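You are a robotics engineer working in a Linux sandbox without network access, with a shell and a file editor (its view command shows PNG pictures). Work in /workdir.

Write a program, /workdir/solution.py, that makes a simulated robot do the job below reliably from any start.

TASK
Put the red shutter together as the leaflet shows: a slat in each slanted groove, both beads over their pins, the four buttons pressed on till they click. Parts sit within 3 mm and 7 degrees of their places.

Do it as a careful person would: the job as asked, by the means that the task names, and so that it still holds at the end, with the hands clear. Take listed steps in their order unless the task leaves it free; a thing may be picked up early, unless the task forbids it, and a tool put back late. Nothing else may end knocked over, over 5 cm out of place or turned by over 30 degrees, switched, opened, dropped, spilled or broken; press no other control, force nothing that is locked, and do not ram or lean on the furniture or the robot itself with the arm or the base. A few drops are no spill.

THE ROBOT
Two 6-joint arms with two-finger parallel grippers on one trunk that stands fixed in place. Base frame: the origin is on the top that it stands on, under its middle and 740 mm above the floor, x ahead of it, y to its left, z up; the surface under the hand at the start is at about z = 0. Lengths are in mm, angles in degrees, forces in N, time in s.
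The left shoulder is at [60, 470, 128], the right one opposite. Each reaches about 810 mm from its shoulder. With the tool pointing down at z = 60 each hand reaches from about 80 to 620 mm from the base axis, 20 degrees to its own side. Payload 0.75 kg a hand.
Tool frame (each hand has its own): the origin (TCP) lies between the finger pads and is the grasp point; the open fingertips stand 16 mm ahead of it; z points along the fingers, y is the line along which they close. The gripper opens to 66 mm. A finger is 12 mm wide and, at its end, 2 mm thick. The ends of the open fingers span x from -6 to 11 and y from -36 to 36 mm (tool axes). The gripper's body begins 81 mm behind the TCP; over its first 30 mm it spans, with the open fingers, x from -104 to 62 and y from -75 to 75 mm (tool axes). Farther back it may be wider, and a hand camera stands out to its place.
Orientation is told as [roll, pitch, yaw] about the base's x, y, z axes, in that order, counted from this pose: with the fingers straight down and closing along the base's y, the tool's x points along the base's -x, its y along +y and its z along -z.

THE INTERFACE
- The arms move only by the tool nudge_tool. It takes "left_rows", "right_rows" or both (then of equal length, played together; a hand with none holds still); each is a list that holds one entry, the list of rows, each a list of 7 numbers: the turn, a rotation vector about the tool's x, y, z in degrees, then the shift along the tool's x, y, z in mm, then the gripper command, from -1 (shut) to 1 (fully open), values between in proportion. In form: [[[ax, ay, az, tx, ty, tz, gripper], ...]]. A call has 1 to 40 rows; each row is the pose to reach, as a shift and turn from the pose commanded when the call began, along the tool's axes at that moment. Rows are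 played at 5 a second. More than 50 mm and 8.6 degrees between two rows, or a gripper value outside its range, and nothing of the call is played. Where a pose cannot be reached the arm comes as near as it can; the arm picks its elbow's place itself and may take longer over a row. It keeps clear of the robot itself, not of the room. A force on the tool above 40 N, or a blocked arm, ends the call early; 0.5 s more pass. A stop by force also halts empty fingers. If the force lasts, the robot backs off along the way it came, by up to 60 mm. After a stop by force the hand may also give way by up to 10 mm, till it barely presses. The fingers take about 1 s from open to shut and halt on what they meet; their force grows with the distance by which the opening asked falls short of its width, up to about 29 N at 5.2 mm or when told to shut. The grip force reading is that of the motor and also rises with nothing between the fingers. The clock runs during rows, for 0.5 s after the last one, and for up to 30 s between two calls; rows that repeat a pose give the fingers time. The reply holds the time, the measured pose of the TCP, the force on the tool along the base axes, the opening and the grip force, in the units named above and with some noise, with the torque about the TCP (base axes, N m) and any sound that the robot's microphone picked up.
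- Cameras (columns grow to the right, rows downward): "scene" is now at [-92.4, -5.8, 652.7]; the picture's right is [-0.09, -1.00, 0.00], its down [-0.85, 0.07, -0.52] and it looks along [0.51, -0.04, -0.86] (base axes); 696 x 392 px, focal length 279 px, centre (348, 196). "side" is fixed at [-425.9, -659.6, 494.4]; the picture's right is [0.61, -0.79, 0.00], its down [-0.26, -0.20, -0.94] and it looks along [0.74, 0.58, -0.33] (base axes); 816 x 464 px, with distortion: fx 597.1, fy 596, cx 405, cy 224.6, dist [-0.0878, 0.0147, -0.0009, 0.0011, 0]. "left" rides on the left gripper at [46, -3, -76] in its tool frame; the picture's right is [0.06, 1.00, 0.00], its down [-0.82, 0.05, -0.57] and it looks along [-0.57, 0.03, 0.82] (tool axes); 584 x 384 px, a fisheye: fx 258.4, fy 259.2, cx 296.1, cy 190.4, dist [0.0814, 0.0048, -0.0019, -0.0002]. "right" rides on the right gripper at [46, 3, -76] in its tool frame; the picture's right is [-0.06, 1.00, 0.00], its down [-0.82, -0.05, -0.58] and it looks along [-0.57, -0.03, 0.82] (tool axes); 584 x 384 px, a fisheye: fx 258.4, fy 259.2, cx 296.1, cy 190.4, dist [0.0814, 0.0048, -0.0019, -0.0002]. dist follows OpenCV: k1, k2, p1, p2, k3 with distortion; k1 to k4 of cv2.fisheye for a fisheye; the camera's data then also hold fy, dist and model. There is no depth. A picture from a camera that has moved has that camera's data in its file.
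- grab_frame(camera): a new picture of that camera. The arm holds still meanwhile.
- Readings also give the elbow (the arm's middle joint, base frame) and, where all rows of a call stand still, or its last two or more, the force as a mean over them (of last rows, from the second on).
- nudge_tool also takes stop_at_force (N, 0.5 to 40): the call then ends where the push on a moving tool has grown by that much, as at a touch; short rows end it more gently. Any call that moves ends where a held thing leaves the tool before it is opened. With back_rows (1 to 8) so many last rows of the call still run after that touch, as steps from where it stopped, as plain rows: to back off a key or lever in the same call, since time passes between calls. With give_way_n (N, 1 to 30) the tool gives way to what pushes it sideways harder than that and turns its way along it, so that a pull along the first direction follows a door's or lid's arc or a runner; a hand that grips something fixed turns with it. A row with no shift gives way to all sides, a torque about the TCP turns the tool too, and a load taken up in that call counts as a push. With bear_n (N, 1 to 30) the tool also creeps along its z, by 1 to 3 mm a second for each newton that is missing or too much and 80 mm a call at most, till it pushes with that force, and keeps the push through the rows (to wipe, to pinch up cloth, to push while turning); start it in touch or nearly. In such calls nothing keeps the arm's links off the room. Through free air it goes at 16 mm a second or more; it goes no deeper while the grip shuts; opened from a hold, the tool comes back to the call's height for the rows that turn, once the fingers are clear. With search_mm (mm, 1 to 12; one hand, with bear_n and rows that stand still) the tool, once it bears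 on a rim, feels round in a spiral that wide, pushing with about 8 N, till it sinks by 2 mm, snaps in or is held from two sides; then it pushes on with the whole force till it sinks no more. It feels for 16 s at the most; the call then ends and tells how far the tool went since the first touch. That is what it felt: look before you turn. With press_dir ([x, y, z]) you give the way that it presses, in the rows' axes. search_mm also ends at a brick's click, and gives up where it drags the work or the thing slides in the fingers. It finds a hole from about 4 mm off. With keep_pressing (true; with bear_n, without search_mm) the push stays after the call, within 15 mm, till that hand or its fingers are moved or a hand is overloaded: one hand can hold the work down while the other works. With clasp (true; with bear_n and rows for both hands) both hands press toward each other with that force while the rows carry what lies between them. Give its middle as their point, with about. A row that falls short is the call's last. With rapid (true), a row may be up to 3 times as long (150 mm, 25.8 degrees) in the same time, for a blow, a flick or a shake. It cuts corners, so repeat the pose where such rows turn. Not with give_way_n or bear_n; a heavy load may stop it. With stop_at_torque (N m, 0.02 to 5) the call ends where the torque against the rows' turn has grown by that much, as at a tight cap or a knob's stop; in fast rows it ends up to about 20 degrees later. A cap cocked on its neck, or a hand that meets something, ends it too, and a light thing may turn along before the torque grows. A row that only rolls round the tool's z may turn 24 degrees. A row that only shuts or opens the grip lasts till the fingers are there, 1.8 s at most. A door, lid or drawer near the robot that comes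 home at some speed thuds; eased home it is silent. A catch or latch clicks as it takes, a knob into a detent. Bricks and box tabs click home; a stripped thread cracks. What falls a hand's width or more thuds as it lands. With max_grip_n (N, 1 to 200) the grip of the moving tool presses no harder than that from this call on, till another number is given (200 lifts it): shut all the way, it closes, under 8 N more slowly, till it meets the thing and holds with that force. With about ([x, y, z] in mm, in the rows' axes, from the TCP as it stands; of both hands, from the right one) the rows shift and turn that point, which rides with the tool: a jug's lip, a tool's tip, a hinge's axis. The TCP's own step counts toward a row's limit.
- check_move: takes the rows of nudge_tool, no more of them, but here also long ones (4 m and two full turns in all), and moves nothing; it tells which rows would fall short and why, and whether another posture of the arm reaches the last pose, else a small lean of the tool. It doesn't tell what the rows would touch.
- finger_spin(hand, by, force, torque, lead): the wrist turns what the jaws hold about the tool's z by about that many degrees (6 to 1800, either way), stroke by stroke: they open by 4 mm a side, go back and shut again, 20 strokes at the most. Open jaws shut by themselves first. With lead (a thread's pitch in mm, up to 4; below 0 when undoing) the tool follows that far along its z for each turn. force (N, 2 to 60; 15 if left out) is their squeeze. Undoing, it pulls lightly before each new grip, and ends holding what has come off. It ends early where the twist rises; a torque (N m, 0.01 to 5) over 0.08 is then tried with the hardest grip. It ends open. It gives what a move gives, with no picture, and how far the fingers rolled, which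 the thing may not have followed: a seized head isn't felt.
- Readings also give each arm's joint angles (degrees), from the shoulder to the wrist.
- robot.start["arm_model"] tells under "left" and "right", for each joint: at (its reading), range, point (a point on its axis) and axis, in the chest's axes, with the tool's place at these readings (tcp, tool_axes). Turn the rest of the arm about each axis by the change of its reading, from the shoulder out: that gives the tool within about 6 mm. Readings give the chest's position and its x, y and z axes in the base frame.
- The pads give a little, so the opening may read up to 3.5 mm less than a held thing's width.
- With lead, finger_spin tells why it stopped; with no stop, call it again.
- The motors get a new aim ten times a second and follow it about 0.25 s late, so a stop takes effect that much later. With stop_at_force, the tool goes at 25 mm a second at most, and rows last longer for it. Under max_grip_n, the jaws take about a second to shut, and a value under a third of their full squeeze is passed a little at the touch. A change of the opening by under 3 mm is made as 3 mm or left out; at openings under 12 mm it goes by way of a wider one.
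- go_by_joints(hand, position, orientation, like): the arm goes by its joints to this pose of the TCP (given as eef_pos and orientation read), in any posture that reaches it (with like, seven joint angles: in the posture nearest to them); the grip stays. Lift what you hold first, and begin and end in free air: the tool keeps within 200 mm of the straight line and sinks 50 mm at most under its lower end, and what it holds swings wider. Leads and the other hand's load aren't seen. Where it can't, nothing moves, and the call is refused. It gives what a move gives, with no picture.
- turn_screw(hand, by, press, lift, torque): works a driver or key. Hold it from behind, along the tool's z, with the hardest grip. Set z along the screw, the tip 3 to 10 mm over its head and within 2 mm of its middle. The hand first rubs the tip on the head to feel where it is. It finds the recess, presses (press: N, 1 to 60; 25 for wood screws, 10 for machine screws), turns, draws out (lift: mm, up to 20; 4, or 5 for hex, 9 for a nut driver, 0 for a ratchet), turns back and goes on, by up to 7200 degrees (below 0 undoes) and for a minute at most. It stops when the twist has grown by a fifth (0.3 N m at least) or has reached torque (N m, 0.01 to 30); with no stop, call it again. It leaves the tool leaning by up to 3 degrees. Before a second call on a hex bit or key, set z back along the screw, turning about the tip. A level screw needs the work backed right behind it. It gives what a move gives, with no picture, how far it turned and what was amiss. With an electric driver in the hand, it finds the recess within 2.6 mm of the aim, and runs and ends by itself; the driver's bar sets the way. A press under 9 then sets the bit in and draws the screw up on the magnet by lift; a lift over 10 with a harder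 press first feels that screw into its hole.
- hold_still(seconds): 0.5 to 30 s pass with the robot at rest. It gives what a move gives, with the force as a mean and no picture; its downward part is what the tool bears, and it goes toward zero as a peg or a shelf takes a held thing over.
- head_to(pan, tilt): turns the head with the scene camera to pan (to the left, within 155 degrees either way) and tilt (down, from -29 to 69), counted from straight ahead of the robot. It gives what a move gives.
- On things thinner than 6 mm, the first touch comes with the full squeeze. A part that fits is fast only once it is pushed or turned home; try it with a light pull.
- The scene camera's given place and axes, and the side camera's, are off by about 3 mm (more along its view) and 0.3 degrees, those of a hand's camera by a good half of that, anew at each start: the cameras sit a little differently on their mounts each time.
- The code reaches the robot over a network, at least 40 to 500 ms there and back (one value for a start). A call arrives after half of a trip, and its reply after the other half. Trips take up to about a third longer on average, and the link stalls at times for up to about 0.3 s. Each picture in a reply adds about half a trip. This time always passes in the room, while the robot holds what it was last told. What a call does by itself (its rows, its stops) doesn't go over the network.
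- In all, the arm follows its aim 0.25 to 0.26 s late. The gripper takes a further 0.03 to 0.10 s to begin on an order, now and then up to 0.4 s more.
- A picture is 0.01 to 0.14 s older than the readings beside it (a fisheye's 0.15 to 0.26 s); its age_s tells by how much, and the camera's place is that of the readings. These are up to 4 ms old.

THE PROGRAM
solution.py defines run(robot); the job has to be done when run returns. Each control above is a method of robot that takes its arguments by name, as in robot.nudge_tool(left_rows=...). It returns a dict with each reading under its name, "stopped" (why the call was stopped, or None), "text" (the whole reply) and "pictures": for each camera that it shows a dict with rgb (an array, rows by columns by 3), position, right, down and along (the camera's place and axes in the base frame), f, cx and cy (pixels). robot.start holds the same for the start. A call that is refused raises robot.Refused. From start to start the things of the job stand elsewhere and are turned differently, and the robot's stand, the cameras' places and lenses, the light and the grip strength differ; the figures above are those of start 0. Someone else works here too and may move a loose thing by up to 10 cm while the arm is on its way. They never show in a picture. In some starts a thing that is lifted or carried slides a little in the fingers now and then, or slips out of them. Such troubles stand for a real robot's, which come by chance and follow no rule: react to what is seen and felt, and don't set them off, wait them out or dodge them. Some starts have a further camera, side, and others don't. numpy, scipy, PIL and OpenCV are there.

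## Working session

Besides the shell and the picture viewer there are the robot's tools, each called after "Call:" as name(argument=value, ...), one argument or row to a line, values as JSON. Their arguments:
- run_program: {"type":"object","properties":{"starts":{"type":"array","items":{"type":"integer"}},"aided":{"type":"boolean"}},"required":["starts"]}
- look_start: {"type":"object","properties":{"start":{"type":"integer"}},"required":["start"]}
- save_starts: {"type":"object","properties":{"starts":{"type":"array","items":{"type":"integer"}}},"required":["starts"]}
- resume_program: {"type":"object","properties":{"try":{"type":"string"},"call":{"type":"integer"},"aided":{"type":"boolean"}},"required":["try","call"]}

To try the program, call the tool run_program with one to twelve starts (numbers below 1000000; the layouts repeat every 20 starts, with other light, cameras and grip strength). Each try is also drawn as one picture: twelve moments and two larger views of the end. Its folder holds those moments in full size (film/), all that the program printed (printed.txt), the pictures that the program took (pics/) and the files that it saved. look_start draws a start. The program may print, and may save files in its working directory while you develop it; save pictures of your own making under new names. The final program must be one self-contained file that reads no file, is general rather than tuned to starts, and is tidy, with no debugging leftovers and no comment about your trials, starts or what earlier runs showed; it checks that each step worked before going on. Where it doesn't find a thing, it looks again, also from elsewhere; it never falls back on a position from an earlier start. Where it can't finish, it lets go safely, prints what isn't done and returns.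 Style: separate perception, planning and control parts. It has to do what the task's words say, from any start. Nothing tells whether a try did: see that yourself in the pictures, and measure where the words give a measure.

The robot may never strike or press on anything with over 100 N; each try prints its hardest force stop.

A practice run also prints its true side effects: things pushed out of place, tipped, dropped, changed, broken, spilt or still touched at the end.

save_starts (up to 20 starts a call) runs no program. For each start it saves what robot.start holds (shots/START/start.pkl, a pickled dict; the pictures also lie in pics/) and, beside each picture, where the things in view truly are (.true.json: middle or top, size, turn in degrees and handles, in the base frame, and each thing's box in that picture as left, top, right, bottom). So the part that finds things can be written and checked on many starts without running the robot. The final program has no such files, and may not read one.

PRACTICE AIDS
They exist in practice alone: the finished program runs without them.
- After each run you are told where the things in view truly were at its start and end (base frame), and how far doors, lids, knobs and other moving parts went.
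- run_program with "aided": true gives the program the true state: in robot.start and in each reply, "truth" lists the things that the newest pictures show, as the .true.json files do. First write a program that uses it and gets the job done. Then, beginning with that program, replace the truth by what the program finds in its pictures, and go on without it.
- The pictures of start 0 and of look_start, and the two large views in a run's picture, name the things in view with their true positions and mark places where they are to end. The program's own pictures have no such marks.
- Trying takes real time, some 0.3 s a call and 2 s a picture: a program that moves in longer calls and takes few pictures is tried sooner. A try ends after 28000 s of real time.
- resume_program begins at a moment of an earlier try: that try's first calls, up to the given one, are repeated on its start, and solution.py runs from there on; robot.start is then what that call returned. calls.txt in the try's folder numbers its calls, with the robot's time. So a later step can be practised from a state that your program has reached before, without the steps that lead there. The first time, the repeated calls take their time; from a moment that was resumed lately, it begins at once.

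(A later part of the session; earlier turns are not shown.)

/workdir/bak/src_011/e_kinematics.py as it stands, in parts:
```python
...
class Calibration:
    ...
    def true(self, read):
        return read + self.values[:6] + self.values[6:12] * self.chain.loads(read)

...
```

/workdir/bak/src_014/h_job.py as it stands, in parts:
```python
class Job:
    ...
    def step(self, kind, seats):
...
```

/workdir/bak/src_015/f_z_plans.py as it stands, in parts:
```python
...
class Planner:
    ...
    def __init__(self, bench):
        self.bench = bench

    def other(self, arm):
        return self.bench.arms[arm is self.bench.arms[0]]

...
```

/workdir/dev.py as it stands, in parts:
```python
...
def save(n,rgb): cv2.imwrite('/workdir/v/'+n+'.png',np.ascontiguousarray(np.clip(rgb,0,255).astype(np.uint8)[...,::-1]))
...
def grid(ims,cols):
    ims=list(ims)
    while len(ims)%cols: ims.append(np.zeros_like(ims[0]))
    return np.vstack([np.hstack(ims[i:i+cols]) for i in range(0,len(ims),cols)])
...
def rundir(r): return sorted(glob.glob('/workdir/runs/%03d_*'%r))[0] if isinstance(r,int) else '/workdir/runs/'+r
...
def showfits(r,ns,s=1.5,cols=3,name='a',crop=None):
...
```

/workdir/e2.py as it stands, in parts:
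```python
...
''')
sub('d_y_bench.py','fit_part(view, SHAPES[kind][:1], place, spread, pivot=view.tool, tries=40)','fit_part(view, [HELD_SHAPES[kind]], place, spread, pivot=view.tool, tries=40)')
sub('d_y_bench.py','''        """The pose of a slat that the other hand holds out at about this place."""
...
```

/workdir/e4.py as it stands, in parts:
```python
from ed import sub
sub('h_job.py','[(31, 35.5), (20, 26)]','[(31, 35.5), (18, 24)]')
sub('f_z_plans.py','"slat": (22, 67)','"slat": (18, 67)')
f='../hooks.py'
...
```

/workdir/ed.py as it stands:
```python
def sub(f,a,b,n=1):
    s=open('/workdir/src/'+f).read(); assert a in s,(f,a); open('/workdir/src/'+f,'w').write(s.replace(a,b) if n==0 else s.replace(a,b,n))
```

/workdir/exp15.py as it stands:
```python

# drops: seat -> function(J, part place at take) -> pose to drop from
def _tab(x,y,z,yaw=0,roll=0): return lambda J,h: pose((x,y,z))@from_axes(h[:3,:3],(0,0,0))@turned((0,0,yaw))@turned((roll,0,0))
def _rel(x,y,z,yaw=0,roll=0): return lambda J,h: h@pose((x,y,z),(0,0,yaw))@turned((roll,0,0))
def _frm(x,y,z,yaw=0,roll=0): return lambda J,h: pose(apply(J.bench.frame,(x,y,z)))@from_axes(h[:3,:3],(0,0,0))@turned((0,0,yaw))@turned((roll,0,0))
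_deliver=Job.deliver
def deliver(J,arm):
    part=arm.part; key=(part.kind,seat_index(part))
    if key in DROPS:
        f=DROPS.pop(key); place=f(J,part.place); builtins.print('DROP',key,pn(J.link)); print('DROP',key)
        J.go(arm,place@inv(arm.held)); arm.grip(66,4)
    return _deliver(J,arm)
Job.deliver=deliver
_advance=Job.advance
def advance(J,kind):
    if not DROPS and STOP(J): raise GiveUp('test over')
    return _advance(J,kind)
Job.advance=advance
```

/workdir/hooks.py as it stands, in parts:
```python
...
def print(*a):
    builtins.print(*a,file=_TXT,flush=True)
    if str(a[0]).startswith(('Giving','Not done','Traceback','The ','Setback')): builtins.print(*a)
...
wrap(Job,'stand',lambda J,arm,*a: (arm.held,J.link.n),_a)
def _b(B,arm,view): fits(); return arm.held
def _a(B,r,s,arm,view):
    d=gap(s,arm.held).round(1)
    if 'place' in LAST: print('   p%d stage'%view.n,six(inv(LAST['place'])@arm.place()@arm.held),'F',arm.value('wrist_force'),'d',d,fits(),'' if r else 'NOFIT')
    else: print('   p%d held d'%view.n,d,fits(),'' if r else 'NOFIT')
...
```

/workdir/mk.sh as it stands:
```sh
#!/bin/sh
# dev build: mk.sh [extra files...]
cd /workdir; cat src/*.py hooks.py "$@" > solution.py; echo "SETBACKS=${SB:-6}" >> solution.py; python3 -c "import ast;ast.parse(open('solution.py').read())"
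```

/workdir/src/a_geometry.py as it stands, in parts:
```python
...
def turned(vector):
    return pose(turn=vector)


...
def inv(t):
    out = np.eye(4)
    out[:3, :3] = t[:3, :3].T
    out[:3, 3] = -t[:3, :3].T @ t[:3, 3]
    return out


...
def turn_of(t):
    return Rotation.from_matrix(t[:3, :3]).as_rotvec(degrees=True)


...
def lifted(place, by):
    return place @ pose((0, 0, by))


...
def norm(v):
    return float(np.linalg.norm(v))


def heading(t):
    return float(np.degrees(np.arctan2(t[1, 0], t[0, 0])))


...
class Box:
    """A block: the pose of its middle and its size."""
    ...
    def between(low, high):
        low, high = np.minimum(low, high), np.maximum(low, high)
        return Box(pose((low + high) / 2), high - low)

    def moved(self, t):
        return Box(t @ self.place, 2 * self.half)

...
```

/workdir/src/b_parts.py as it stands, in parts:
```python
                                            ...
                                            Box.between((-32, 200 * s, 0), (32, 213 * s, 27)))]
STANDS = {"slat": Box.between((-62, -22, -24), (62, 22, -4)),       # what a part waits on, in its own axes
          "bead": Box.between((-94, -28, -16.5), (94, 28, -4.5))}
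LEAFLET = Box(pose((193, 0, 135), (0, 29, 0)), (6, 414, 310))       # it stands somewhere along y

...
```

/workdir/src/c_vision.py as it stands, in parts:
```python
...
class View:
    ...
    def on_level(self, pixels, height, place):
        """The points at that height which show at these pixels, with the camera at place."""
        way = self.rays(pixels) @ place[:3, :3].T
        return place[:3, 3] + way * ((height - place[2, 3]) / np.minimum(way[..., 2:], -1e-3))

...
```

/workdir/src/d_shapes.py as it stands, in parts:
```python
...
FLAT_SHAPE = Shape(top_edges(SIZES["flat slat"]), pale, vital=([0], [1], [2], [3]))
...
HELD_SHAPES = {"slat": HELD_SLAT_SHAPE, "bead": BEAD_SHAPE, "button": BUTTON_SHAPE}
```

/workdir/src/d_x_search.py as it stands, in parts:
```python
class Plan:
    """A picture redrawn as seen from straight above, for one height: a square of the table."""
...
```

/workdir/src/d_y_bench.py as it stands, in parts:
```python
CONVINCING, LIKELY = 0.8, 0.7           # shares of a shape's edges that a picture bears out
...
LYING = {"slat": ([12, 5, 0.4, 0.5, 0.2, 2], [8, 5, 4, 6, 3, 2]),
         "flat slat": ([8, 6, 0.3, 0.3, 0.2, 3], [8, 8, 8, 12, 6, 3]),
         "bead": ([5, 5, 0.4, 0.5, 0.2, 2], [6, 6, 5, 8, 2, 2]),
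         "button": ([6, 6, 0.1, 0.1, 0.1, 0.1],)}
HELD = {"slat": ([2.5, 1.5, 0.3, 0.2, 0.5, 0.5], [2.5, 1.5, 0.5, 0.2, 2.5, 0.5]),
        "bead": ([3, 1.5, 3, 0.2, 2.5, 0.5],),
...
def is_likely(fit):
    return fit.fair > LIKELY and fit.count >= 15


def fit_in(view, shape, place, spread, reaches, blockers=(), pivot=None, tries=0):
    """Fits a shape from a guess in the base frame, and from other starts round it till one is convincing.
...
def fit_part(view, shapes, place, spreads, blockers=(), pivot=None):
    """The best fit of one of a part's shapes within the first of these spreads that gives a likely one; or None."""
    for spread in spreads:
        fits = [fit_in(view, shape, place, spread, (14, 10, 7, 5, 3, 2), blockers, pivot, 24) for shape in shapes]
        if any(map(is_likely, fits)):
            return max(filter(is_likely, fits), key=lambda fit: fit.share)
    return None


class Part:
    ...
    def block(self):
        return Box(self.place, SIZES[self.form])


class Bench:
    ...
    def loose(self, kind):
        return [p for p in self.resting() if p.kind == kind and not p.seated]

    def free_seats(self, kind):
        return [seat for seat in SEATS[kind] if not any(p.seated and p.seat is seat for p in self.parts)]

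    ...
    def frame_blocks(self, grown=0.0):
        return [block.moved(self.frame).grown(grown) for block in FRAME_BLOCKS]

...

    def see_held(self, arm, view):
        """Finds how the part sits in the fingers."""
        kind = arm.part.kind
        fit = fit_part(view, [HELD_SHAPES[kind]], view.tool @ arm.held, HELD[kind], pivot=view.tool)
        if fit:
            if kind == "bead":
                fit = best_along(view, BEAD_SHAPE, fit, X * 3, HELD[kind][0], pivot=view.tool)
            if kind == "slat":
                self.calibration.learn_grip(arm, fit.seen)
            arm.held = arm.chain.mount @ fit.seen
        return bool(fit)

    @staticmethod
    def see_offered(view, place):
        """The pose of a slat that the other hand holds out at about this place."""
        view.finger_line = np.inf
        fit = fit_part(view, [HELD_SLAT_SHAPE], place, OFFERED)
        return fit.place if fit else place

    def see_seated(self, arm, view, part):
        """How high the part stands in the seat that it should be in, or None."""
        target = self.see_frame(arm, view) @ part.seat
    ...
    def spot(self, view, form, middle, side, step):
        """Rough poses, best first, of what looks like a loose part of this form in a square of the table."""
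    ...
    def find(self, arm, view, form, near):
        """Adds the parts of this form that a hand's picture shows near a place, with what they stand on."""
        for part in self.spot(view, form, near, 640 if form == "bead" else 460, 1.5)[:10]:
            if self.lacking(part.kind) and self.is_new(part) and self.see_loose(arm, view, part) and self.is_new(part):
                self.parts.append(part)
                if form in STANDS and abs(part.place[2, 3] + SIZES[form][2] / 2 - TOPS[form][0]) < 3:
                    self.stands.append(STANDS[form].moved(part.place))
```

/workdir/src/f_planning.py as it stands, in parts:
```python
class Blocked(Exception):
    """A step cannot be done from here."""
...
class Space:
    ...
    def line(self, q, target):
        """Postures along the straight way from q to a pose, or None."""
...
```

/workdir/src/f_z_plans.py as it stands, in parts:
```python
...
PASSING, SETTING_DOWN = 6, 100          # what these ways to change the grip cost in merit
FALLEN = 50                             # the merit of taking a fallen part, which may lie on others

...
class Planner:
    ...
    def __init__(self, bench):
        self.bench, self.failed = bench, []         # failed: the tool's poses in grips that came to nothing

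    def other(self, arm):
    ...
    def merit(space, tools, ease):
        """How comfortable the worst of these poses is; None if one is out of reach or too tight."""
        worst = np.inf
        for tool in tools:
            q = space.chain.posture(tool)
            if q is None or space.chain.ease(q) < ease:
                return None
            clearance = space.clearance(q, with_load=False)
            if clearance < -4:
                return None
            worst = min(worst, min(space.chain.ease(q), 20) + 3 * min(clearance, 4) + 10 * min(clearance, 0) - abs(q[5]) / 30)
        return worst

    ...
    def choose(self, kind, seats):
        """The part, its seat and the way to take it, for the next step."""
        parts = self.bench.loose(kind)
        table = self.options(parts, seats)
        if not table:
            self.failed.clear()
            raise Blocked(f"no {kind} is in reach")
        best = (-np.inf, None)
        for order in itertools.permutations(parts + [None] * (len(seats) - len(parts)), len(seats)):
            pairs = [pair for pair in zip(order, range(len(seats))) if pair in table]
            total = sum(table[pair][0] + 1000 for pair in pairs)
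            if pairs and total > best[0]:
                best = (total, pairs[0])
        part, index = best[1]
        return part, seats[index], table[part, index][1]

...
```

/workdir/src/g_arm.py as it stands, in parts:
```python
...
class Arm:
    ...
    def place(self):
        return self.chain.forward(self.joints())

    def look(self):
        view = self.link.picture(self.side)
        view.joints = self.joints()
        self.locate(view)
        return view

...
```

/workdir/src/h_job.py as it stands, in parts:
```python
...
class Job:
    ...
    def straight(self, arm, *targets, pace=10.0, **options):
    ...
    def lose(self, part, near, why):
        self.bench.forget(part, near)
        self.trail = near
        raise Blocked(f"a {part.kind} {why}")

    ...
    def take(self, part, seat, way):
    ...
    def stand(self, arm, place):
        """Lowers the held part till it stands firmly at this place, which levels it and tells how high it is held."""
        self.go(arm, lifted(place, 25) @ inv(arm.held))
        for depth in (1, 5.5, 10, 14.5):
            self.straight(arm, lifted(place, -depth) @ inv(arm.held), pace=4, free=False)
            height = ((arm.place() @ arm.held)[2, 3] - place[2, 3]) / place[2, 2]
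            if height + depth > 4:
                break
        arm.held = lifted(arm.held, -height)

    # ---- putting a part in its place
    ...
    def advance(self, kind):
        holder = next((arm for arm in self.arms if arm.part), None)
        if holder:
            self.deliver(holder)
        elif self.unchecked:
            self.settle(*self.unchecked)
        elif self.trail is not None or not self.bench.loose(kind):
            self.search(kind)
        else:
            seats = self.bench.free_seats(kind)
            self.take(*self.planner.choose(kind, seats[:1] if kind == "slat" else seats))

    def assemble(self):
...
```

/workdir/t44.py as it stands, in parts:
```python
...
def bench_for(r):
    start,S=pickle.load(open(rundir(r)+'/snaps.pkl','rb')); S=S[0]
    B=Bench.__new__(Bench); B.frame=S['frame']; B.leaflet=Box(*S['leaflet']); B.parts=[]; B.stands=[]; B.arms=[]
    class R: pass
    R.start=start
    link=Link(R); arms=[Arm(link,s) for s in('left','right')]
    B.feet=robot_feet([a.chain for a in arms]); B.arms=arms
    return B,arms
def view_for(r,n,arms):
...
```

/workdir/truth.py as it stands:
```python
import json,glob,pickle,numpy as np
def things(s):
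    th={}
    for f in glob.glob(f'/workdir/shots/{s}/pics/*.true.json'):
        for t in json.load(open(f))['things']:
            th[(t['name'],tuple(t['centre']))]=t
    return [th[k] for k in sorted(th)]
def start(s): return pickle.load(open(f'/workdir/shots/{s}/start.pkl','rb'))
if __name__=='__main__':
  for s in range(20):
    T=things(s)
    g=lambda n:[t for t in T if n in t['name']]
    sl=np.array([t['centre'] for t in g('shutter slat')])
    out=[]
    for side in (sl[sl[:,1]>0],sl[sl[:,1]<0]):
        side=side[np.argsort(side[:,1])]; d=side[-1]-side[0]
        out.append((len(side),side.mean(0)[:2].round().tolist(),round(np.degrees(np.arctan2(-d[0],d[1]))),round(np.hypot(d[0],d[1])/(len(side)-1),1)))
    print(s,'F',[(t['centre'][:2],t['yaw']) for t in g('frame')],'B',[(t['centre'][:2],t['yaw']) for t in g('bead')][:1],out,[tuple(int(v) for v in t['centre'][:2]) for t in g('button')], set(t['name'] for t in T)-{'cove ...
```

View /workdir/v/a.png

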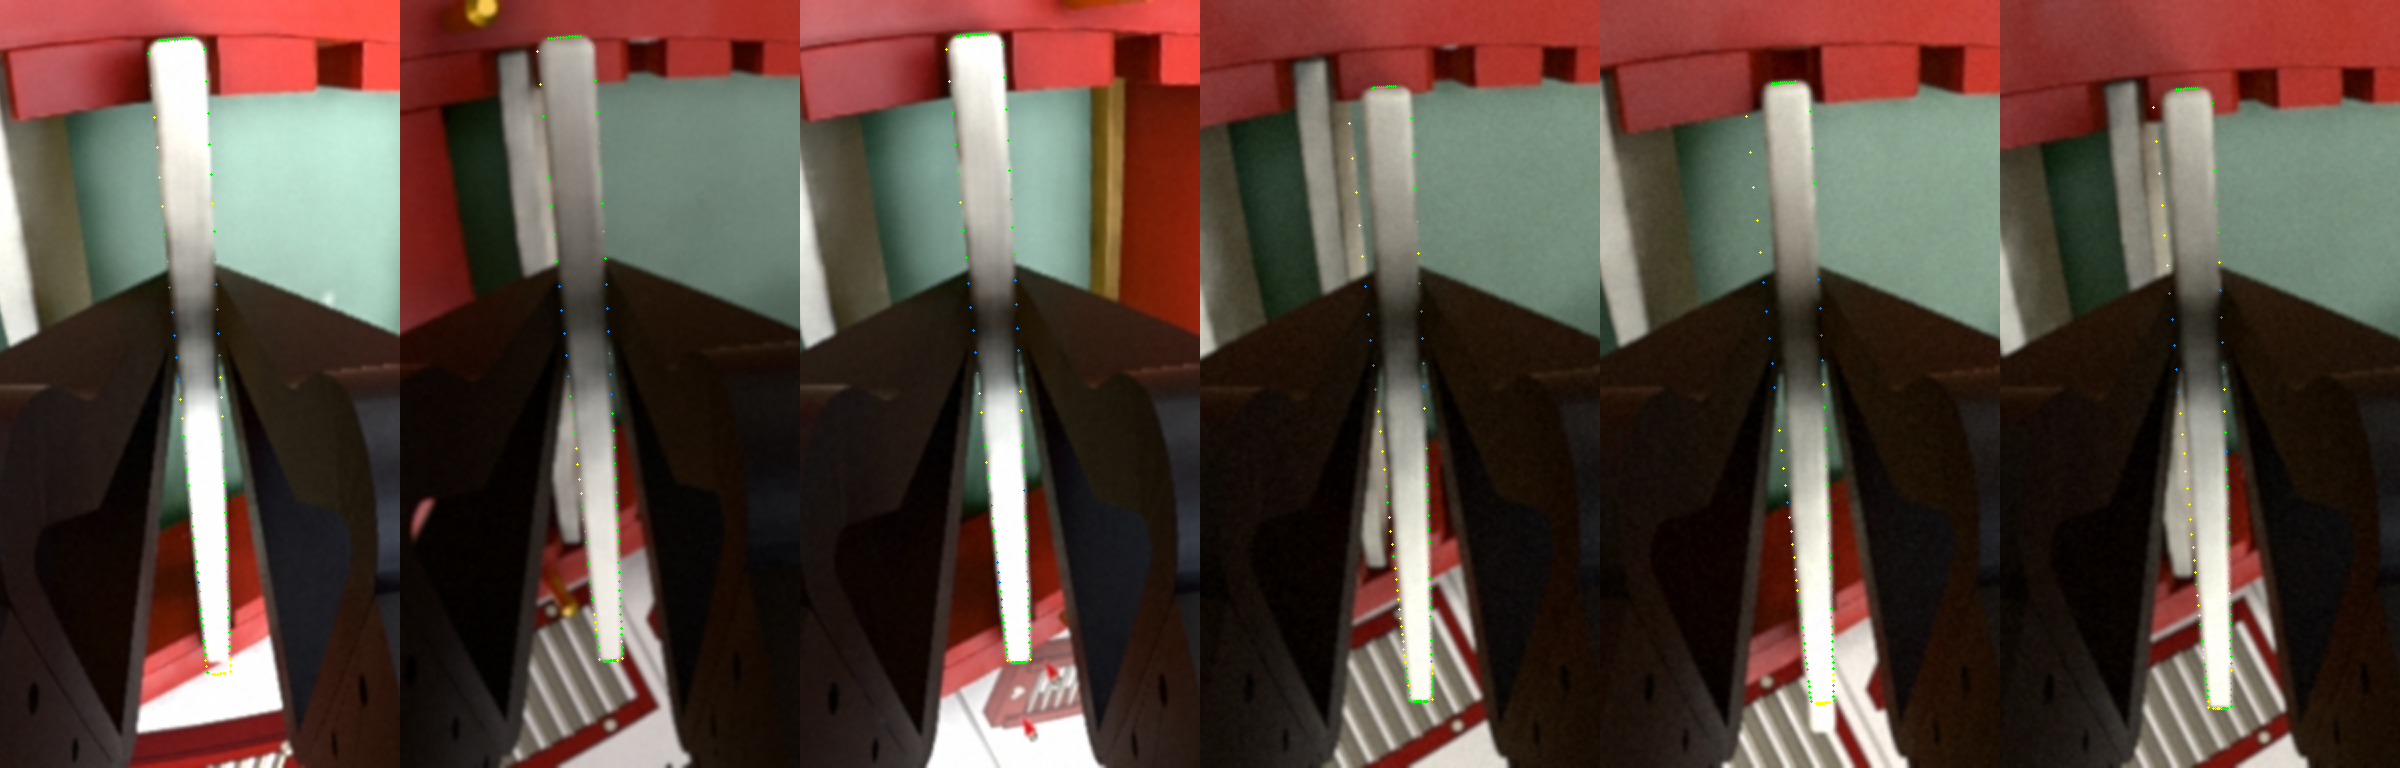

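```bash
cd /workdir && python3 - <<'E'
from ed import sub
sub('d_y_bench.py','''HELD = {"slat": ([2.5, 1.5, 0.3, 0.2, 0.5, 0.5], [2.5, 1.5, 0.5, 0.2, 2.5, 0.5]),''','''CARRIED = ([3, 1.5, 3, 0.2, 0.5, 0.5], [4, 1.5, 5, 0.2, 4, 0.5])
HELD = {"slat": ([2.5, 1.5, 0.3, 0.2, 0.5, 0.5], [2.5, 1.5, 0.5, 0.2, 2.5, 0.5], CARRIED[1]),''')
sub('d_y_bench.py','''    def see_held(self, arm, view):
        """Finds how the part sits in the fingers."""
        kind = arm.part.kind
        fit = fit_part(view, [HELD_SHAPES[kind]], view.tool @ arm.held, HELD[kind], pivot=view.tool)''','''    def see_held(self, arm, view, spreads=None):
        """Finds how the part sits in the fingers."""
        kind = arm.part.kind
        fit = fit_part(view, [HELD_SHAPES[kind]], view.tool @ arm.held, spreads or HELD[kind], pivot=view.tool)''')
sub('h_job.py','''        for depth in (1, 5.5, 10, 14.5):
            self.straight(arm, lifted(place, -depth) @ inv(arm.held), pace=4, free=False)
            height = ((arm.place() @ arm.held)[2, 3] - place[2, 3]) / place[2, 2]
            if height + depth > 4:
                break
        arm.held = lifted(arm.held, -height)
''','''        if arm.part.form == "slat":
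            self.bench.see_held(arm, arm.look(), CARRIED)
        for depth in (1, 5.5, 10):
            self.straight(arm, lifted(place, -depth) @ inv(arm.held), pace=4, free=False)
            height = ((arm.place() @ arm.held)[2, 3] - place[2, 3]) / place[2, 2]
            if height + depth > 4:
                arm.held = lifted(arm.held, -height)
                return
''')
E
sed -i 's/def _b(B,arm,view): fits()/def _b(B,arm,view,*a): fits()/; s/^def _a(B,r,s,arm,view):$/def _a(B,r,s,arm,view,*a):/' hooks.py
cat smoke.py mkres.py; sed -n 120,140p runs/027_start37/log.txt; python3 mkres.py 026_start37 | head -30
```

```text
import os,truth; os.chdir('/tmp')
exec(open('/workdir/solution.py').read())
class R:
    class Refused(Exception): pass
    start=truth.start(5)
J=Job(R()); v=View(R.start['pictures']['scene']); assert J.bench.find_frame(v)
for form in SIZES: builtins.print(form,[p.place[:3,3].round().tolist() for p in J.bench.hints(v,form)][:12])
# mkres.py run [call] : lists the snapshots, or writes res.py for the one at that call
import sys,pickle,base64,zlib
start,S=pickle.load(open('/workdir/runs/'+sys.argv[1]+'/snaps.pkl','rb'))
if len(sys.argv)<3:
    print(' '.join('%d:%d%s%s'%(s['n'],sum(p[3] for p in s['parts']),'h'*any(a[3] is not None for a in s['arms']),'u'*bool(s['unchecked'])) for s in S))
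else:
    s=[s for s in S if s['n']==int(sys.argv[2])][-1]
    open('/workdir/res.py','w').write("\nimport base64,zlib\nSTART,SNAP=pickle.loads(zlib.decompress(base64.b64decode(%r)))\ndef go(robot): (step if 'step' in globals() else carry_on)(restore(robot,START,SNAP))\n"%base64.b64encode(zlib.compress(pickle.dumps((start,s)))))
   stand d -1.3 calls 4 F [-6.0, -8.4, 7.2]
   p67 held d [ 0.8 -0.   0.3 -0.   0.4  0.1] 57/0.84/0.88 
   above [ 0.3 -0.6 46.8  0.  -0.1 -0.1] right
   p68 stage [ 0.4 -0.3 30.8 -0.1 -0.1 -0.1] F [-5.2, -6.3, 1.3] d [ 0.1 -0.   0.1 -0.   0.2 -0. ] 60/0.86 
   p69 stage [ 0.7 -0.4 17.7 -0.2 -0.1  0.1] F [-5.3, -6.9, 0.4] d [-0.   0.1 -0.  -0.  -0.  -0.1] 64/0.92 
   last [ 0.7 -0.4 17.7 -0.2 -0.1  0.1] F [-5.3, -6.9, 0.4]
   p70 seated 0.1 331/0.90 75/0.97
Giving up: test over.
Not done: 3 of 9 slats are not in place.
Not done: 2 of 2 beads are not in place.
Not done: 4 of 4 buttons are not in place.
END real 1117 cpu 348
46:0 52:0h 64:1u 66:1 71:1h 85:2u 87:2 92:2h 105:3u 107:3 112:3h 124:4u 126:4 132:4h 140:4h 153:5u 155:5 161:5h 169:5h 181:6u 183:6 189:6h 197:6h 211:7u 213:7 219:7h 227:7h 239:8u 241:8 247:8h 255:8h 269:9u 271:9 276:9h 286:10u 286:10 292:10h 301:11u 301:11 307:11h 318:12u 322:12 325:12 327:12 332:12h 342:13u 348:13 354:13h 368:14u 373:14 379:14h 393:15u
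```

```bash
cd /workdir && cat > exp15a.py <<'E'
DROPS={('slat',0):_tab(290,-500,70,0,15),('slat',1):_rel(0,22,55,12),('slat',2):_frm(0,-168,110,-30,10),('slat',4):_rel(0,30,60,35),('bead',0):_rel(0,-10,70,4,10),('button',1):_rel(10,10,70,0,40)}
STOP=lambda J: False
E
python3 mkres.py 026_start37 52; SB=25 ./mk.sh res.py exp15.py exp15a.py && python3 smoke.py
```

```text
slat [[281.0, -416.0, 24.0], [292.0, -449.0, 24.0], [245.0, 223.0, 24.0], [263.0, 288.0, 24.0], [254.0, 256.0, 24.0], [272.0, -383.0, 24.0], [237.0, 190.0, 24.0], [272.0, 321.0, 24.0], [301.0, -483.0, 24.0], [382.0, -372.0, 24.0], [179.0, -500.0, 24.0], [401.0, -401.0, 24.0]]
flat slat [[-23.0, 552.0, 24.0], [-47.0, -552.0, 24.0], [6.0, -556.0, 46.0], [-26.0, 568.0, 4.0], [5.0, 550.0, 46.0], [-52.0, -589.0, 4.0], [251.0, 196.0, 4.0], [286.0, -401.0, 4.0], [277.0, -387.0, 24.0], [264.0, -373.0, 46.0], [241.0, 189.0, 24.0], [231.0, 183.0, 46.0]]
bead [[139.0, -102.0, 16.0], [97.0, -105.0, 16.0]]
button [[120.0, 272.0, 8.0], [120.0, -372.0, 8.0], [-36.0, -98.0, 8.0], [96.0, 158.0, 8.0], [254.0, -324.0, 8.0], [360.0, 322.0, 8.0], [-60.0, 232.0, 8.0], [620.0, 460.0, 8.0], [222.0, -516.0, 8.0], [120.0, -286.0, 8.0], [146.0, -292.0, 8.0], [100.0, 82.0, 8.0]]
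```

Call:
resume_program(
  try="026_start37",
  call=52,
)

```text
start 37: the program ran to its end; ended at 832 s after 275 calls; force stops 0; side effects: none; picture: runs/028_start37/film.png
truly, at the start (base frame, mm): shutter slat middle [464.0, 342.0, 24.0], turned 0.0 degrees; shutter slat middle [470.0, 308.0, 24.0], turned 0.0 degrees; shutter slat middle [476.0, 275.0, 24.0], turned 0.0 degrees; shutter slat middle [482.0, 242.0, 24.0], turned 0.0 degrees; shutter slat middle [489.0, 208.0, 24.0], turned 0.0 degrees; shutter slat middle [465.0, -379.0, 24.0], turned 0.0 degrees; shutter slat middle [446.0, -407.0, 24.0], turned 0.0 degrees; shutter slat middle [426.0, -435.0, 24.0], turned 0.0 degrees; shutter slat middle [407.0, -463.0, 24.0], turned 0.0 degrees; cover bead middle [169.0, -106.0, 17.0], turned -91.0 degrees; cover bead middle [218.0, -107.0, 17.0], turned -91.0 degrees; wooden button middle [249.0, 100.0, 8.0], turned -165.0 degrees; wooden button middle [283.0, 404.0, 8.0], turned 144.0 degrees; wooden button middle [192.0, -313.0, 8.0], turned -161.0 degrees; wooden button middle [247.0, -401.0, 8.0], turned 91.0 degrees; red shutter frame middle [390.0, -80.0, 40.0], turned -90.0 degrees
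truly, at the end (base frame, mm): shutter slat middle [391.0, -88.0, 32.0], turned -90.0 degrees; shutter slat middle [452.0, 353.0, 15.0], turned -43.0 degrees; shutter slat middle [390.0, -55.0, 32.0], turned -90.0 degrees; shutter slat middle [391.0, 10.0, 32.0], turned -90.0 degrees; shutter slat middle [391.0, -23.0, 32.0], turned -90.0 degrees; shutter slat middle [391.0, -154.0, 32.0], turned 90.0 degrees; shutter slat middle [391.0, -121.0, 32.0], turned 90.0 degrees; shutter slat middle [391.0, 44.0, 32.0], turned 90.0 degrees; shutter slat middle [390.0, -187.0, 32.0], turned 90.0 degrees; cover bead middle [169.0, -106.0, 17.0], turned -91.0 degrees; cover bead middle [218.0, -107.0, 17.0], turned -91.0 degrees; wooden button middle [249.0, 100.0, 8.0], turned -165.0 degrees; wooden button middle [283.0, 404.0, 8.0], turned 144.0 degrees; wooden button middle [192.0, -313.0, 8.0], turned -161.0 degrees; wooden button middle [247.0, -401.0, 8.0], turned 91.0 degrees; slat comb middle [438.0, -419.0, 9.0], turned -125.0 degrees
DROP ('slat', 0) c0 p-1
Setback: a slat is not in the fingers.
DROP ('slat', 1) c31 p7
Setback: a slat is not in the fingers.
DROP ('slat', 2) c62 p15
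Setback: a slat is not in the fingers.
DROP ('slat', 4) c141 p32
Setback: a slat is not in the fingers.
Setback: no slat is in reach.
Setback: no slat is in reach.
Setback: no slat is in reach.
Setback: no slat is in reach.
Setback: no slat is in reach.
Setback: no slat is in reach.
Setback: no slat is in reach.
Setback: no slat is in reach.
Setback: no slat is in reach.
Setback: no slat is in reach.
Setback: no slat is in reach.
Setback: no slat is in reach.
Setback: no slat is in reach.
Setback: no slat is in reach.
Setback: no slat is in reach.
Setback: no slat is in reach.
Setback: no slat is in reach.
Setback: no slat is in reach.
Setback: no slat is in reach.
Setback: no slat is in reach.
Setback: no slat is in reach.
Setback: no slat is in reach.
Giving up: too much went wrong.
Not done: 1 of 9 slats are not in place.
Not done: 2 of 2 beads are not in place.
Not done: 4 of 4 buttons are not in place.
```

```bash
cd /workdir; grep -v "stage\|above\|last" runs/028_start37/log.txt | cut -c1-140 | head -100; ls runs/028_start37 runs/028_start37/film
```

```text
DROP ('slat', 0)
Setback: a slat is not in the fingers.
c4 p0 look slat flat slat [ 290. -500.    0.] lacking 0
c4 p0 TAKE slat [ 292. -498.   24.] -> [   0. -108.   32.] right 0 t=136
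   p2 held d [-0.1  0.2  5.2 -0.2  0.6  0.1] 80/0.91 
   stand d 5.7 calls 4 F [-2.5, -5.6, 13.7]
   p3 held d [ 0.3 -0.   0.2  0.   0.2 -0. ] 80/0.91/0.91 
   p6 seated -1.0 488/0.94 68/0.93
c26 p6 TAKE slat [ 429. -431.   24.] -> [  0. -76.  32.] right 0 t=181
DROP ('slat', 1)
Setback: a slat is not in the fingers.
c35 p8 look slat flat slat [ 441. -413.    0.] lacking 0
c35 p8 TAKE slat [ 468. -376.   24.] -> [  0. -76.  32.] right 0 t=198
   p10 held d [ 0.3 -0.  -0.7 -0.  -0.1  0.1] 83/0.93/0.96 
   stand d -0.9 calls 4 F [-6.1, -6.9, 7.5]
   p11 held d [ 0.  -0.   0.2 -0.   0.3  0.1] 74/0.87/0.88 
   p14 seated -0.5 456/0.97 79/0.98
c57 p14 TAKE slat [ 450. -401.   24.] -> [  0. -43.  32.] right 0 t=262
DROP ('slat', 2)
Setback: a slat is not in the fingers.
c66 p16 look slat flat slat [ 391. -244.    0.] lacking 0
c66 p16 TAKE flat slat [ 380. -245.   54.] -> [  0. -43.  32.] right 0 t=289
c71 p17  PASS
   p18 offered [-2.4  2.   0.1 -0.  -0.1  0.3] 90/0.92/0.93
c79 p18  PASS
   p19 offered [ 0.6 -0.  -2.4  0.   0.1 -0.1] 101/0.99
   p20 held d [ 0.5 -0.  -1.  -0.  -0.   0.1] 84/0.94/0.96 
   stand d -1.9 calls 4 F [-3.9, -6.4, 9.0]
   p21 held d [0.2 0.  0.2 0.  0.3 0.1] 76/0.86/0.89 
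   p24 seated -0.6 439/0.94 80/0.97
c106 p24 TAKE slat [461. 346.  24.] -> [  0. -10.  32.] left 0 t=407
c112 p25  PASS
   p26 offered [ 0.4  0.4 -0.7 -0.   0.  -0.3] 101/0.99
   p27 held d [-0.8 -0.  -1.1  0.  -0.   0.1] 76/0.89/0.93 
   stand d -2.1 calls 4 F [0.5, -1.6, 7.8]
   p28 held d [-0.3  0.   0.1  0.   0.2 -0.2] 77/0.89/0.92 
   p31 seated -0.6 433/0.94 74/0.96
c135 p31 TAKE slat [468. 312.  24.] -> [ 0. 23. 32.] left 0 t=473
DROP ('slat', 4)
Setback: a slat is not in the fingers.
c145 p33 look slat flat slat [463. 342.   0.] lacking 0
c145 p33 TAKE slat [474. 278.  24.] -> [ 0. 23. 32.] left 0 t=495
c150 p34  PASS
   p35 offered [-0.4 -0.2 -1.2  0.   0.1 -0.4] 101/0.99
   p36 held d [ 3.  -0.1 -1.1 -0.  -0.   0.1] 83/0.95/0.96 
   stand d -2.0 calls 4 F [-6.4, -6.0, 4.4]
   p37 held d [ 0.   0.   0.3 -0.   0.4 -0. ] 74/0.88 
   p40 seated -0.8 364/0.93 76/0.97
c173 p40 TAKE slat [487. 212.  24.] -> [ 0. 56. 32.] left 0 t=576
c179 p41  PASS
   p42 offered [ 0.1  0.7 -1.  -0.   0.1 -0.4] 101/0.99
   p43 held d [ 2.2 -0.1 -2.1 -0.  -0.1  0. ] 73/0.87 
   stand d -2.2 calls 4 F [0.1, -0.6, 8.6]
   p44 held d [-0.1  0.1  0.1  0.   0.1 -0.1] 80/0.91/0.94 
   p47 seated -0.6 335/0.92 79/0.98
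c206 p47 TAKE slat [480. 245.  24.] -> [ 0. 90. 32.] left 0 t=649
c212 p48  PASS
   p49 offered [-0.4  0.3 -1.4 -0.   0.1 -0.7] 100/0.99
   p50 held d [ 2.  -0.1 -1.5 -0.  -0.  -0. ] 82/0.93/0.94 
   stand d -1.9 calls 4 F [-6.0, -8.3, 2.9]
   p51 held d [0.1 0.1 0.2 0.  0.2 0.1] 82/0.93/0.93 
   p54 seated -0.5 304/0.93 79/0.99
c236 p54 TAKE flat slat [ 435. -420.   19.] -> [  0. 122.  32.] right 20 t=722
c241 p55  PASS
   p56 offered NOFIT 50/0.58/0.00 54/0.53/0.00
c249 p56  PASS
   p57 offered [ 5.5  0.9 -0.5 -0.  -0.  -0.4] 101/0.99
   p58 held d [-0.4 -0.  -1.2  0.  -0.1 -0.1] 82/0.93/0.96 
   stand d -2.5 calls 4 F [-3.1, -5.4, 7.8]
   p59 held d [-0.3  0.1  0.2  0.   0.2 -0.1] 75/0.89 
   p62 seated -0.5 279/0.92 70/0.98
Setback: no slat is in reach.
Setback: no slat is in reach.
Setback: no slat is in reach.
Setback: no slat is in reach.
Setback: no slat is in reach.
Setback: no slat is in reach.
Setback: no slat is in reach.
Setback: no slat is in reach.
Setback: no slat is in reach.
Setback: no slat is in reach.
Setback: no slat is in reach.
Setback: no slat is in reach.
Setback: no slat is in reach.
Setback: no slat is in reach.
Setback: no slat is in reach.
Setback: no slat is in reach.
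Setback: no slat is in reach.
Setback: no slat is in reach.
Setback: no slat is in reach.
Setback: no slat is in reach.
Setback: no slat is in reach.
Setback: no slat is in reach.
Giving up: too much went wrong.
Not done: 1 of 9 slats are not in place.
Not done: 2 of 2 beads are not in place.
Not done: 4 of 4 buttons are not in place.
END real 770 cpu 133
runs/028_start37:
calls.txt
film
film.png
log.pkl
log.txt
pics
printed.txt
snaps.pkl
solution.py

runs/028_start37/film:
00_126s.png
01_158s.png
02_177s.png
03_226s.png
04_269s.png
05_330s.png
06_378s.png
07_449s.png
08_545s.png
09_637s.png
10_714s.png
11_832s.png
```

```bash
cd /workdir && cat > t55.py <<'E'
from t44 import *
r='028_start37'
start,S=pickle.load(open(rundir(r)+'/snaps.pkl','rb')); S=S[-1]
for p in S['parts']:
    if not p[3] and 'slat' in p[0]: print(p[0],p[1][:3,3],turn_of(p[1]),p[1][:3,2])
showfits(r,[33,55,56],1.3,3)
E
python3 t55.py
```

```text
flat slat [450.03 355.64   3.51] [-0.01  0.   49.11] [-0.  0.  1.]
```

View /workdir/v/a.png

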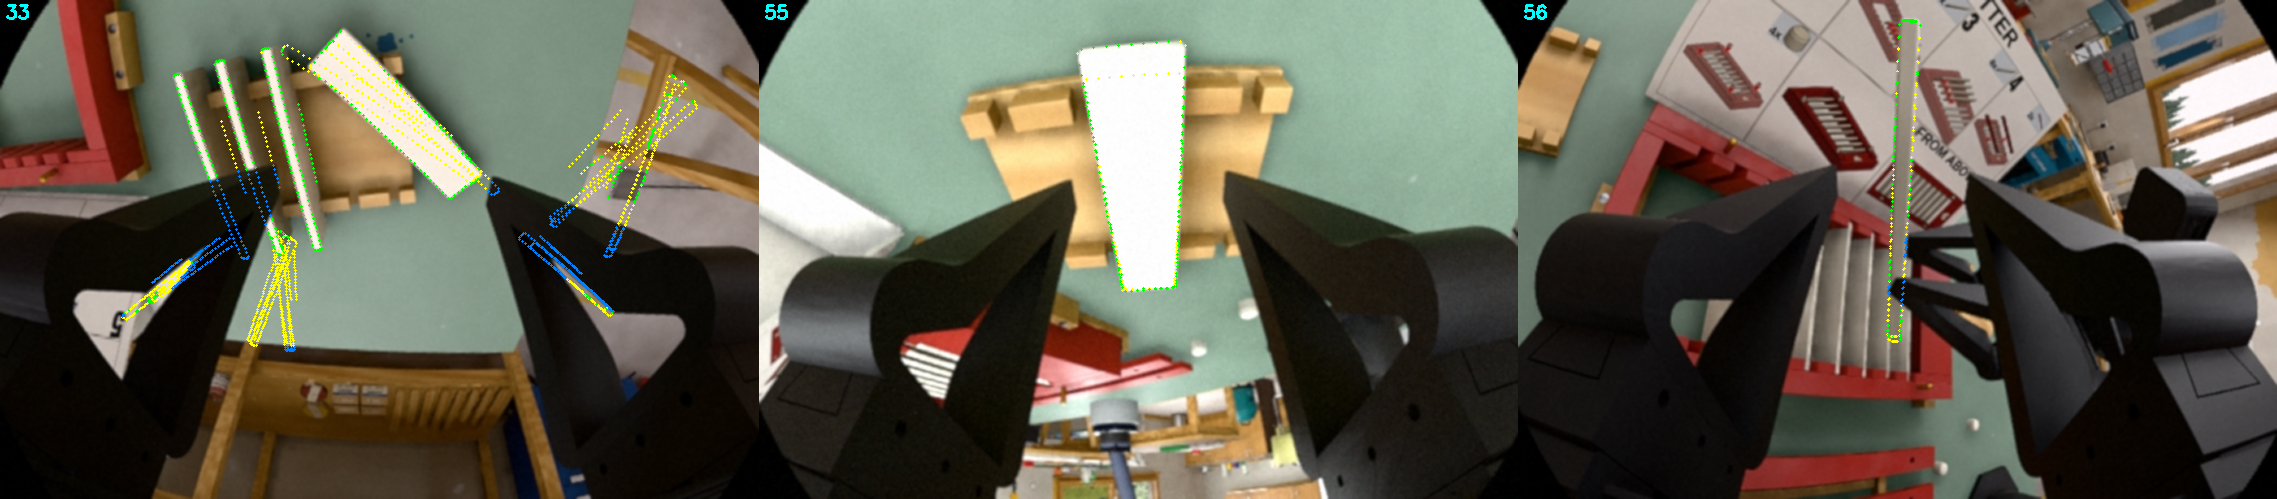

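```bash
cd /workdir && python3 - <<'E'
from ed import sub
sub('d_y_bench.py','''    """The best fit of one of a part's shapes within the first of these spreads that gives a likely one; or None."""
    for spread in spreads:
        fits = [fit_in(view, shape, place, spread, (14, 10, 7, 5, 3, 2), blockers, pivot, 24) for shape in shapes]
        if any(map(is_likely, fits)):
            return max(filter(is_likely, fits), key=lambda fit: fit.share)
    return None
''','''    """The best likely fit of one of a part's shapes, or None. A later spread has to give a clearly better one."""
    best = None
    for spread in spreads:
        least = best.fair + 0.1 if best else LIKELY
        fits = [fit_in(view, shape, place, spread, (14, 10, 7, 5, 3, 2), blockers, pivot, 24) for shape in shapes if least < 1]
        best = max((fit for fit in fits if is_likely(fit) and fit.fair > least), key=lambda fit: fit.share, default=best)
    return best
''')
E
cat > t56.py <<'E'
from t44 import *
r='028_start37'; B,arms=bench_for(r); ims=[]
for n in (33,8,16):
    v,arm=view_for(r,n,arms); near=v.on_level(v.centre,8,v.place)
    for part in B.spot(v,'flat slat',near,460,1.5)[:3]:
        for s in LYING['flat slat']:
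            f=fit_in(v,FLAT_SHAPE,part.place,s,(14,10,7,5,3,2),B.frame_blocks(),None,24); print(n,part.place[:3,3],f.count,round(f.share,2),round(f.fair,2),f.place[:3,3],f.place[:3,2])
for n in (32,):
    pass
import truth
E
python3 t56.py; cat t46.py | head -30; grep -n "comb" -i truth.py | head; python3 - <<'E'
import json,glob
d=json.load(open(sorted(glob.glob('/workdir/shots/5/pics/*scene.true.json'))[0]))
for t in (d if isinstance(d,list) else d.get('things',d)):
    if 'comb' in str(t) or 'rest' in str(t): print(t)
E
```

```text
33 [591.4  142.87  46.5 ] 21 0.82 0.0 [620.05 119.15  46.52] [-0.  0.  1.]
33 [591.4  142.87  46.5 ] 22 0.82 0.0 [618.23 121.34  49.79] [0.01 0.01 1.  ]
33 [604.12 121.58  24.5 ] 5 0.11 0.0 [625.8  101.09  25.11] [0.   0.01 1.  ]
33 [604.12 121.58  24.5 ] 10 0.3 0.0 [633.87 103.6   44.23] [0.15 0.42 0.89]
33 [450.38 355.49   3.5 ] 79 0.83 0.83 [450.05 355.64   3.51] [-0.  0.  1.]
33 [450.38 355.49   3.5 ] 96 1.0 1.0 [449.4  356.83  11.26] [0.12 0.02 0.99]
8 [ 578.85 -634.75   46.5 ] 10 0.28 0.0 [ 589.96 -656.81   45.82] [0.01 0.01 1.  ]
8 [ 578.85 -634.75   46.5 ] 11 0.32 0.0 [ 576.23 -648.23   50.14] [-0.02  0.11  0.99]
8 [ 599.97 -661.74   24.5 ] 10 0.24 0.0 [ 620.82 -688.31   24.51] [-0.  0.  1.]
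8 [ 599.97 -661.74   24.5 ] 12 0.46 0.0 [ 603.25 -671.97   37.09] [-0.52 -0.09  0.85]
8 [ 404.59 -192.6    46.5 ] 27 1.0 0.0 [ 390.89 -210.51   46.44] [-0.01 -0.01  1.  ]
8 [ 404.59 -192.6    46.5 ] 27 1.0 0.0 [ 411.13 -191.19   27.43] [-0.15 -0.01  0.99]
16 [ 384.58 -245.98   46.5 ] 51 0.75 0.0 [ 381.2  -243.46   46.52] [-0. -0.  1.]
16 [ 384.58 -245.98   46.5 ] 87 0.96 1.0 [ 379.98 -245.42   53.77] [0.02 0.02 1.  ]
16 [ 527.22 -466.37   46.5 ] 1 0.07 0.0 [ 501.42 -455.8    47.61] [-0.01  0.01  1.  ]
16 [ 527.22 -466.37   46.5 ] 1 0.05 0.0 [ 505.22 -469.69   47.22] [-0.3  -0.02  0.95]
16 [ 391.4  -191.82   24.5 ] 23 0.68 0.0 [ 393.23 -204.97   24.98] [0.01 0.   1.  ]
16 [ 391.4  -191.82   24.5 ] 23 0.62 0.0 [ 377.13 -203.33   22.72] [-0.21 -0.39  0.89]
# loose standing slats: logged guesses against truth, for shape variants
from dev import *
import truth,time,collections
from multiprocessing import Pool
def foot_edges(size):
    half=np.asarray(size)/2
    return [edge((side-Z-X)*half,(side-Z+X)*half,side,-Z,True) for side in (Y,-Y)]
VAR={'old':SLAT_SHAPE,'foot':Shape(top_edges(SLAT)+foot_edges(SLAT),pale,vital=([0,1],[2,4],[3,5]))}
VAR['mid']=Shape(top_edges(SLAT)+foot_edges(SLAT*[.45,1,1]),pale,vital=([0,1],[2,4],[3,5]))
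def job(a):
    r,name=a; shape=VAR[name]
    k=int(r.split('start')[1])%20; T=[t for t in truth.things(k) if 'slat' in t['name']]
    C=np.array([t['centre'] for t in T]); L=loadlog(r); out=[]
    first_take=next(l[1] for l in L if l[0]=='fit' and l[3] in('HELD_SLAT_SHAPE',))
    G=[(l[12]@l[9])[:3,3] for l in L if l[0]=='fit' and l[3]=='SLAT_SHAPE' and l[11]>.8 and l[1]<(first_take if 'start29' not in r else 90) and abs((l[12]@l[9])[2,3]-24)<1.5]
    D=np.array([g-C[np.argmin(np.linalg.norm(C-g,axis=1))] for g in G]); G=np.array(G)
    for s in (1,-1): C[C[:,1]*s>0]+=np.median(D[G[:,1]*s>0],0)
    seen=set()
    for l in L:
        if l[0]=='fit' and l[3]=='SLAT_SHAPE' and l[2]!='scene' and abs(l[-1][2,3]-24)<2 and abs(l[-1][2,2])>.99 and l[1]<(first_take if 'start29' not in r else 75 if '026' in r else 60):
            key=(l[1],*l[-1][:3,3].round())
            if key in seen: continue
            seen.add(key)
            v=loadview(r,l[1]); v.place=l[12]; g=l[-1]; bl=[Box(v.place@a,b) for a,b in l[8]]
            d0=apply(inv(g),C); d0=d0[np.argmin(np.abs(d0*[.2,1,1]).max(1))]
            near=abs(d0[0])<45 and abs(d0[1])<9
            if not near and l[11]<.45: continue
            for i,sp in enumerate(LYING['slat']):
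                f=fit_part(v,[shape],g,[sp],bl)
                if f: break
```

```bash
cd /workdir && cat > t57.py <<'E'
from t44 import *
r='028_start37'; B,arms=bench_for(r); ims=[]
start,S=pickle.load(open(rundir(r)+'/snaps.pkl','rb'))
for n,mid in ((55,(438,-419)),(33,(476,275))):
    v,arm=view_for(r,n,arms)
    st=min(S[0]['stands'],key=lambda s:norm(s[1][:2,3]-mid))
    for z in (20,6):
        p=Plan(v,st[1][:2,3],240,z,0.5); im=p.turned(p.rgb,heading(st[1])).clip(0,255).astype(np.uint8)
        for x in range(-80,81,10): cv2.line(im,(240+2*x,0),(240+2*x,25 if x%50 else 480),(0,0,255),1)
        ims.append(im)
save('a',grid(ims,4))
E
python3 t57.py
```

```text
(no output)
```

View /workdir/v/a.png

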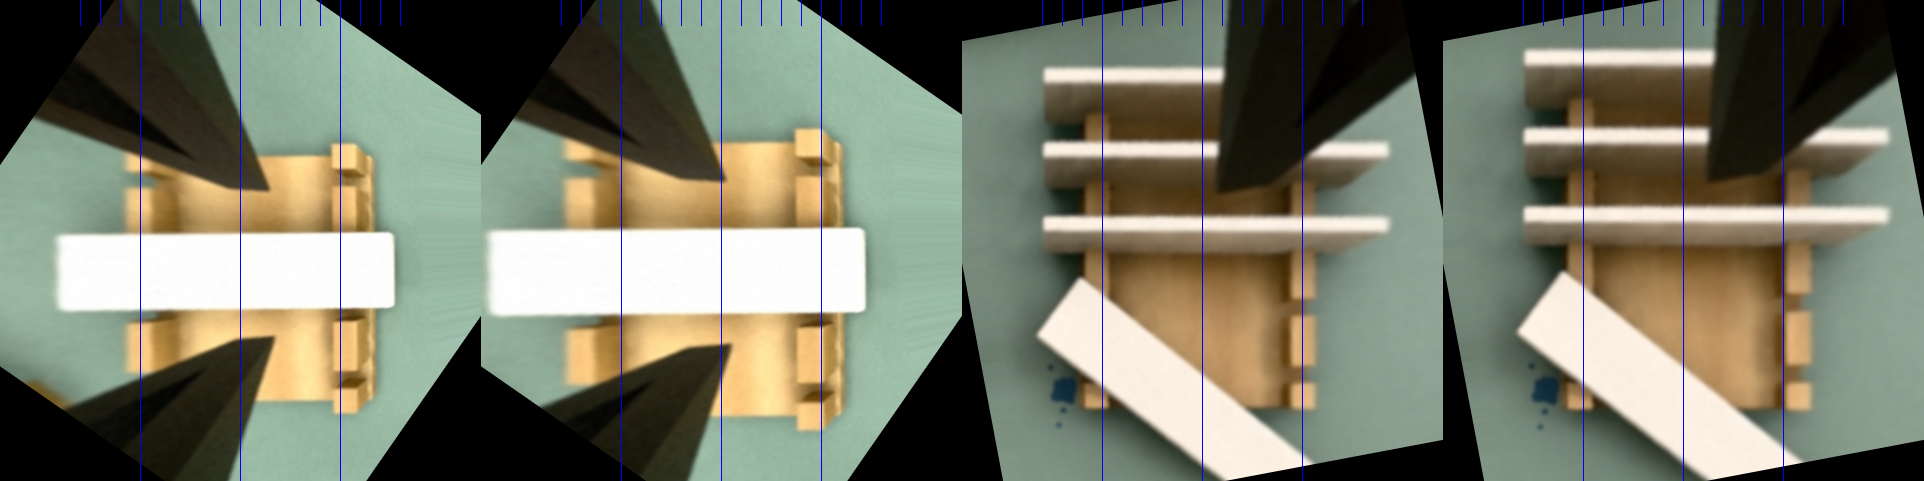

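```bash
cd /workdir && python3 - <<'E'
from ed import sub
sub('b_parts.py','''STANDS = {"slat": Box.between((-62, -22, -24), (62, 22, -4)),       # what a part waits on, in its own axes
          "bead": Box.between((-94, -28, -16.5), (94, 28, -4.5))}
''','''STANDS = {"slat": [Box.between((-60, -22, -24), (60, 22, -18))]     # what a part waits on, in its own axes
          + [Box.between((43 * s, -22, -24), (60 * s, 22, -5)) for s in (1, -1)],
          "bead": [Box.between((-94, -28, -16.5), (94, 28, -4.5))]}
''')
sub('d_y_bench.py','''self.stands.append(STANDS[form].moved(part.place))''','''self.stands += [block.moved(part.place) for block in STANDS[form]]''')
sub('f_z_plans.py','''        self.bench, self.failed = bench, []         # failed: the tool's poses in grips that came to nothing
''','''        self.bench = bench
        self.failed = []            # the tool's poses in grips that came to nothing
        self.tightest = TIGHTEST
''')
sub('f_z_plans.py','''    @staticmethod
    def merit(space, tools, ease):''','''    def merit(self, space, tools, ease):''')
sub('f_z_plans.py','''if clearance < -4:''','''if clearance < self.tightest:''')
sub('f_z_plans.py','''FALLEN = 50 ''','''TIGHTEST = -4                           # the least clearance at a grip, since the blocks are larger than the things
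FALLEN = 50 ''')
sub('f_z_plans.py','''        """The part, its seat and the way to take it, for the next step."""''','''        """The part, its seat and the way to take it, for the next step. If there is none, more is allowed next time."""''')
sub('f_z_plans.py','''        if not table:
            self.failed.clear()
            raise Blocked(f"no {kind} is in reach")
''','''        self.tightest = TIGHTEST if table else max(self.tightest - 3, 2.5 * TIGHTEST)
        if not table:
            self.failed.clear()
            return None
''')
sub('h_job.py','''            seats = self.bench.free_seats(kind)
            self.take(*self.planner.choose(kind, seats[:1] if kind == "slat" else seats))
''','''            seats, part = self.bench.free_seats(kind), self.bench.loose(kind)[0]
            choice = self.planner.choose(kind, seats[:1] if kind == "slat" else seats)
            if choice is None:
                self.lose(part, part.place[:3, 3], "is out of reach")
            self.take(*choice)
''')
E
python3 mkres.py 028_start37; cat exp15a.py
```

```text
0:0h 2:0 4:0 9:0h 24:1u 26:1 31:1h 33:1 35:1 40:1h 55:2u 57:2 62:2h 64:2 66:2 71:2h 79:2h 88:2h 104:3u 106:3 112:3h 120:3h 133:4u 135:4 141:4h 143:4 145:4 150:4h 158:4h 171:5u 173:5 179:5h 187:5h 204:6u 206:6 212:6h 220:6h 234:7u 236:7 241:7h 249:7h 258:7h 272:8u 274:8 274:8 274:8 274:8 274:8 274:8 274:8 274:8 274:8 274:8 274:8 274:8 274:8 274:8 274:8 274:8 274:8 274:8 274:8 274:8 274:8 274:8
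DROPS={('slat',0):_tab(290,-500,70,0,15),('slat',1):_rel(0,22,55,12),('slat',2):_frm(0,-168,110,-30,10),('slat',4):_rel(0,30,60,35),('bead',0):_rel(0,-10,70,4,10),('button',1):_rel(10,10,70,0,40)}
STOP=lambda J: False
```

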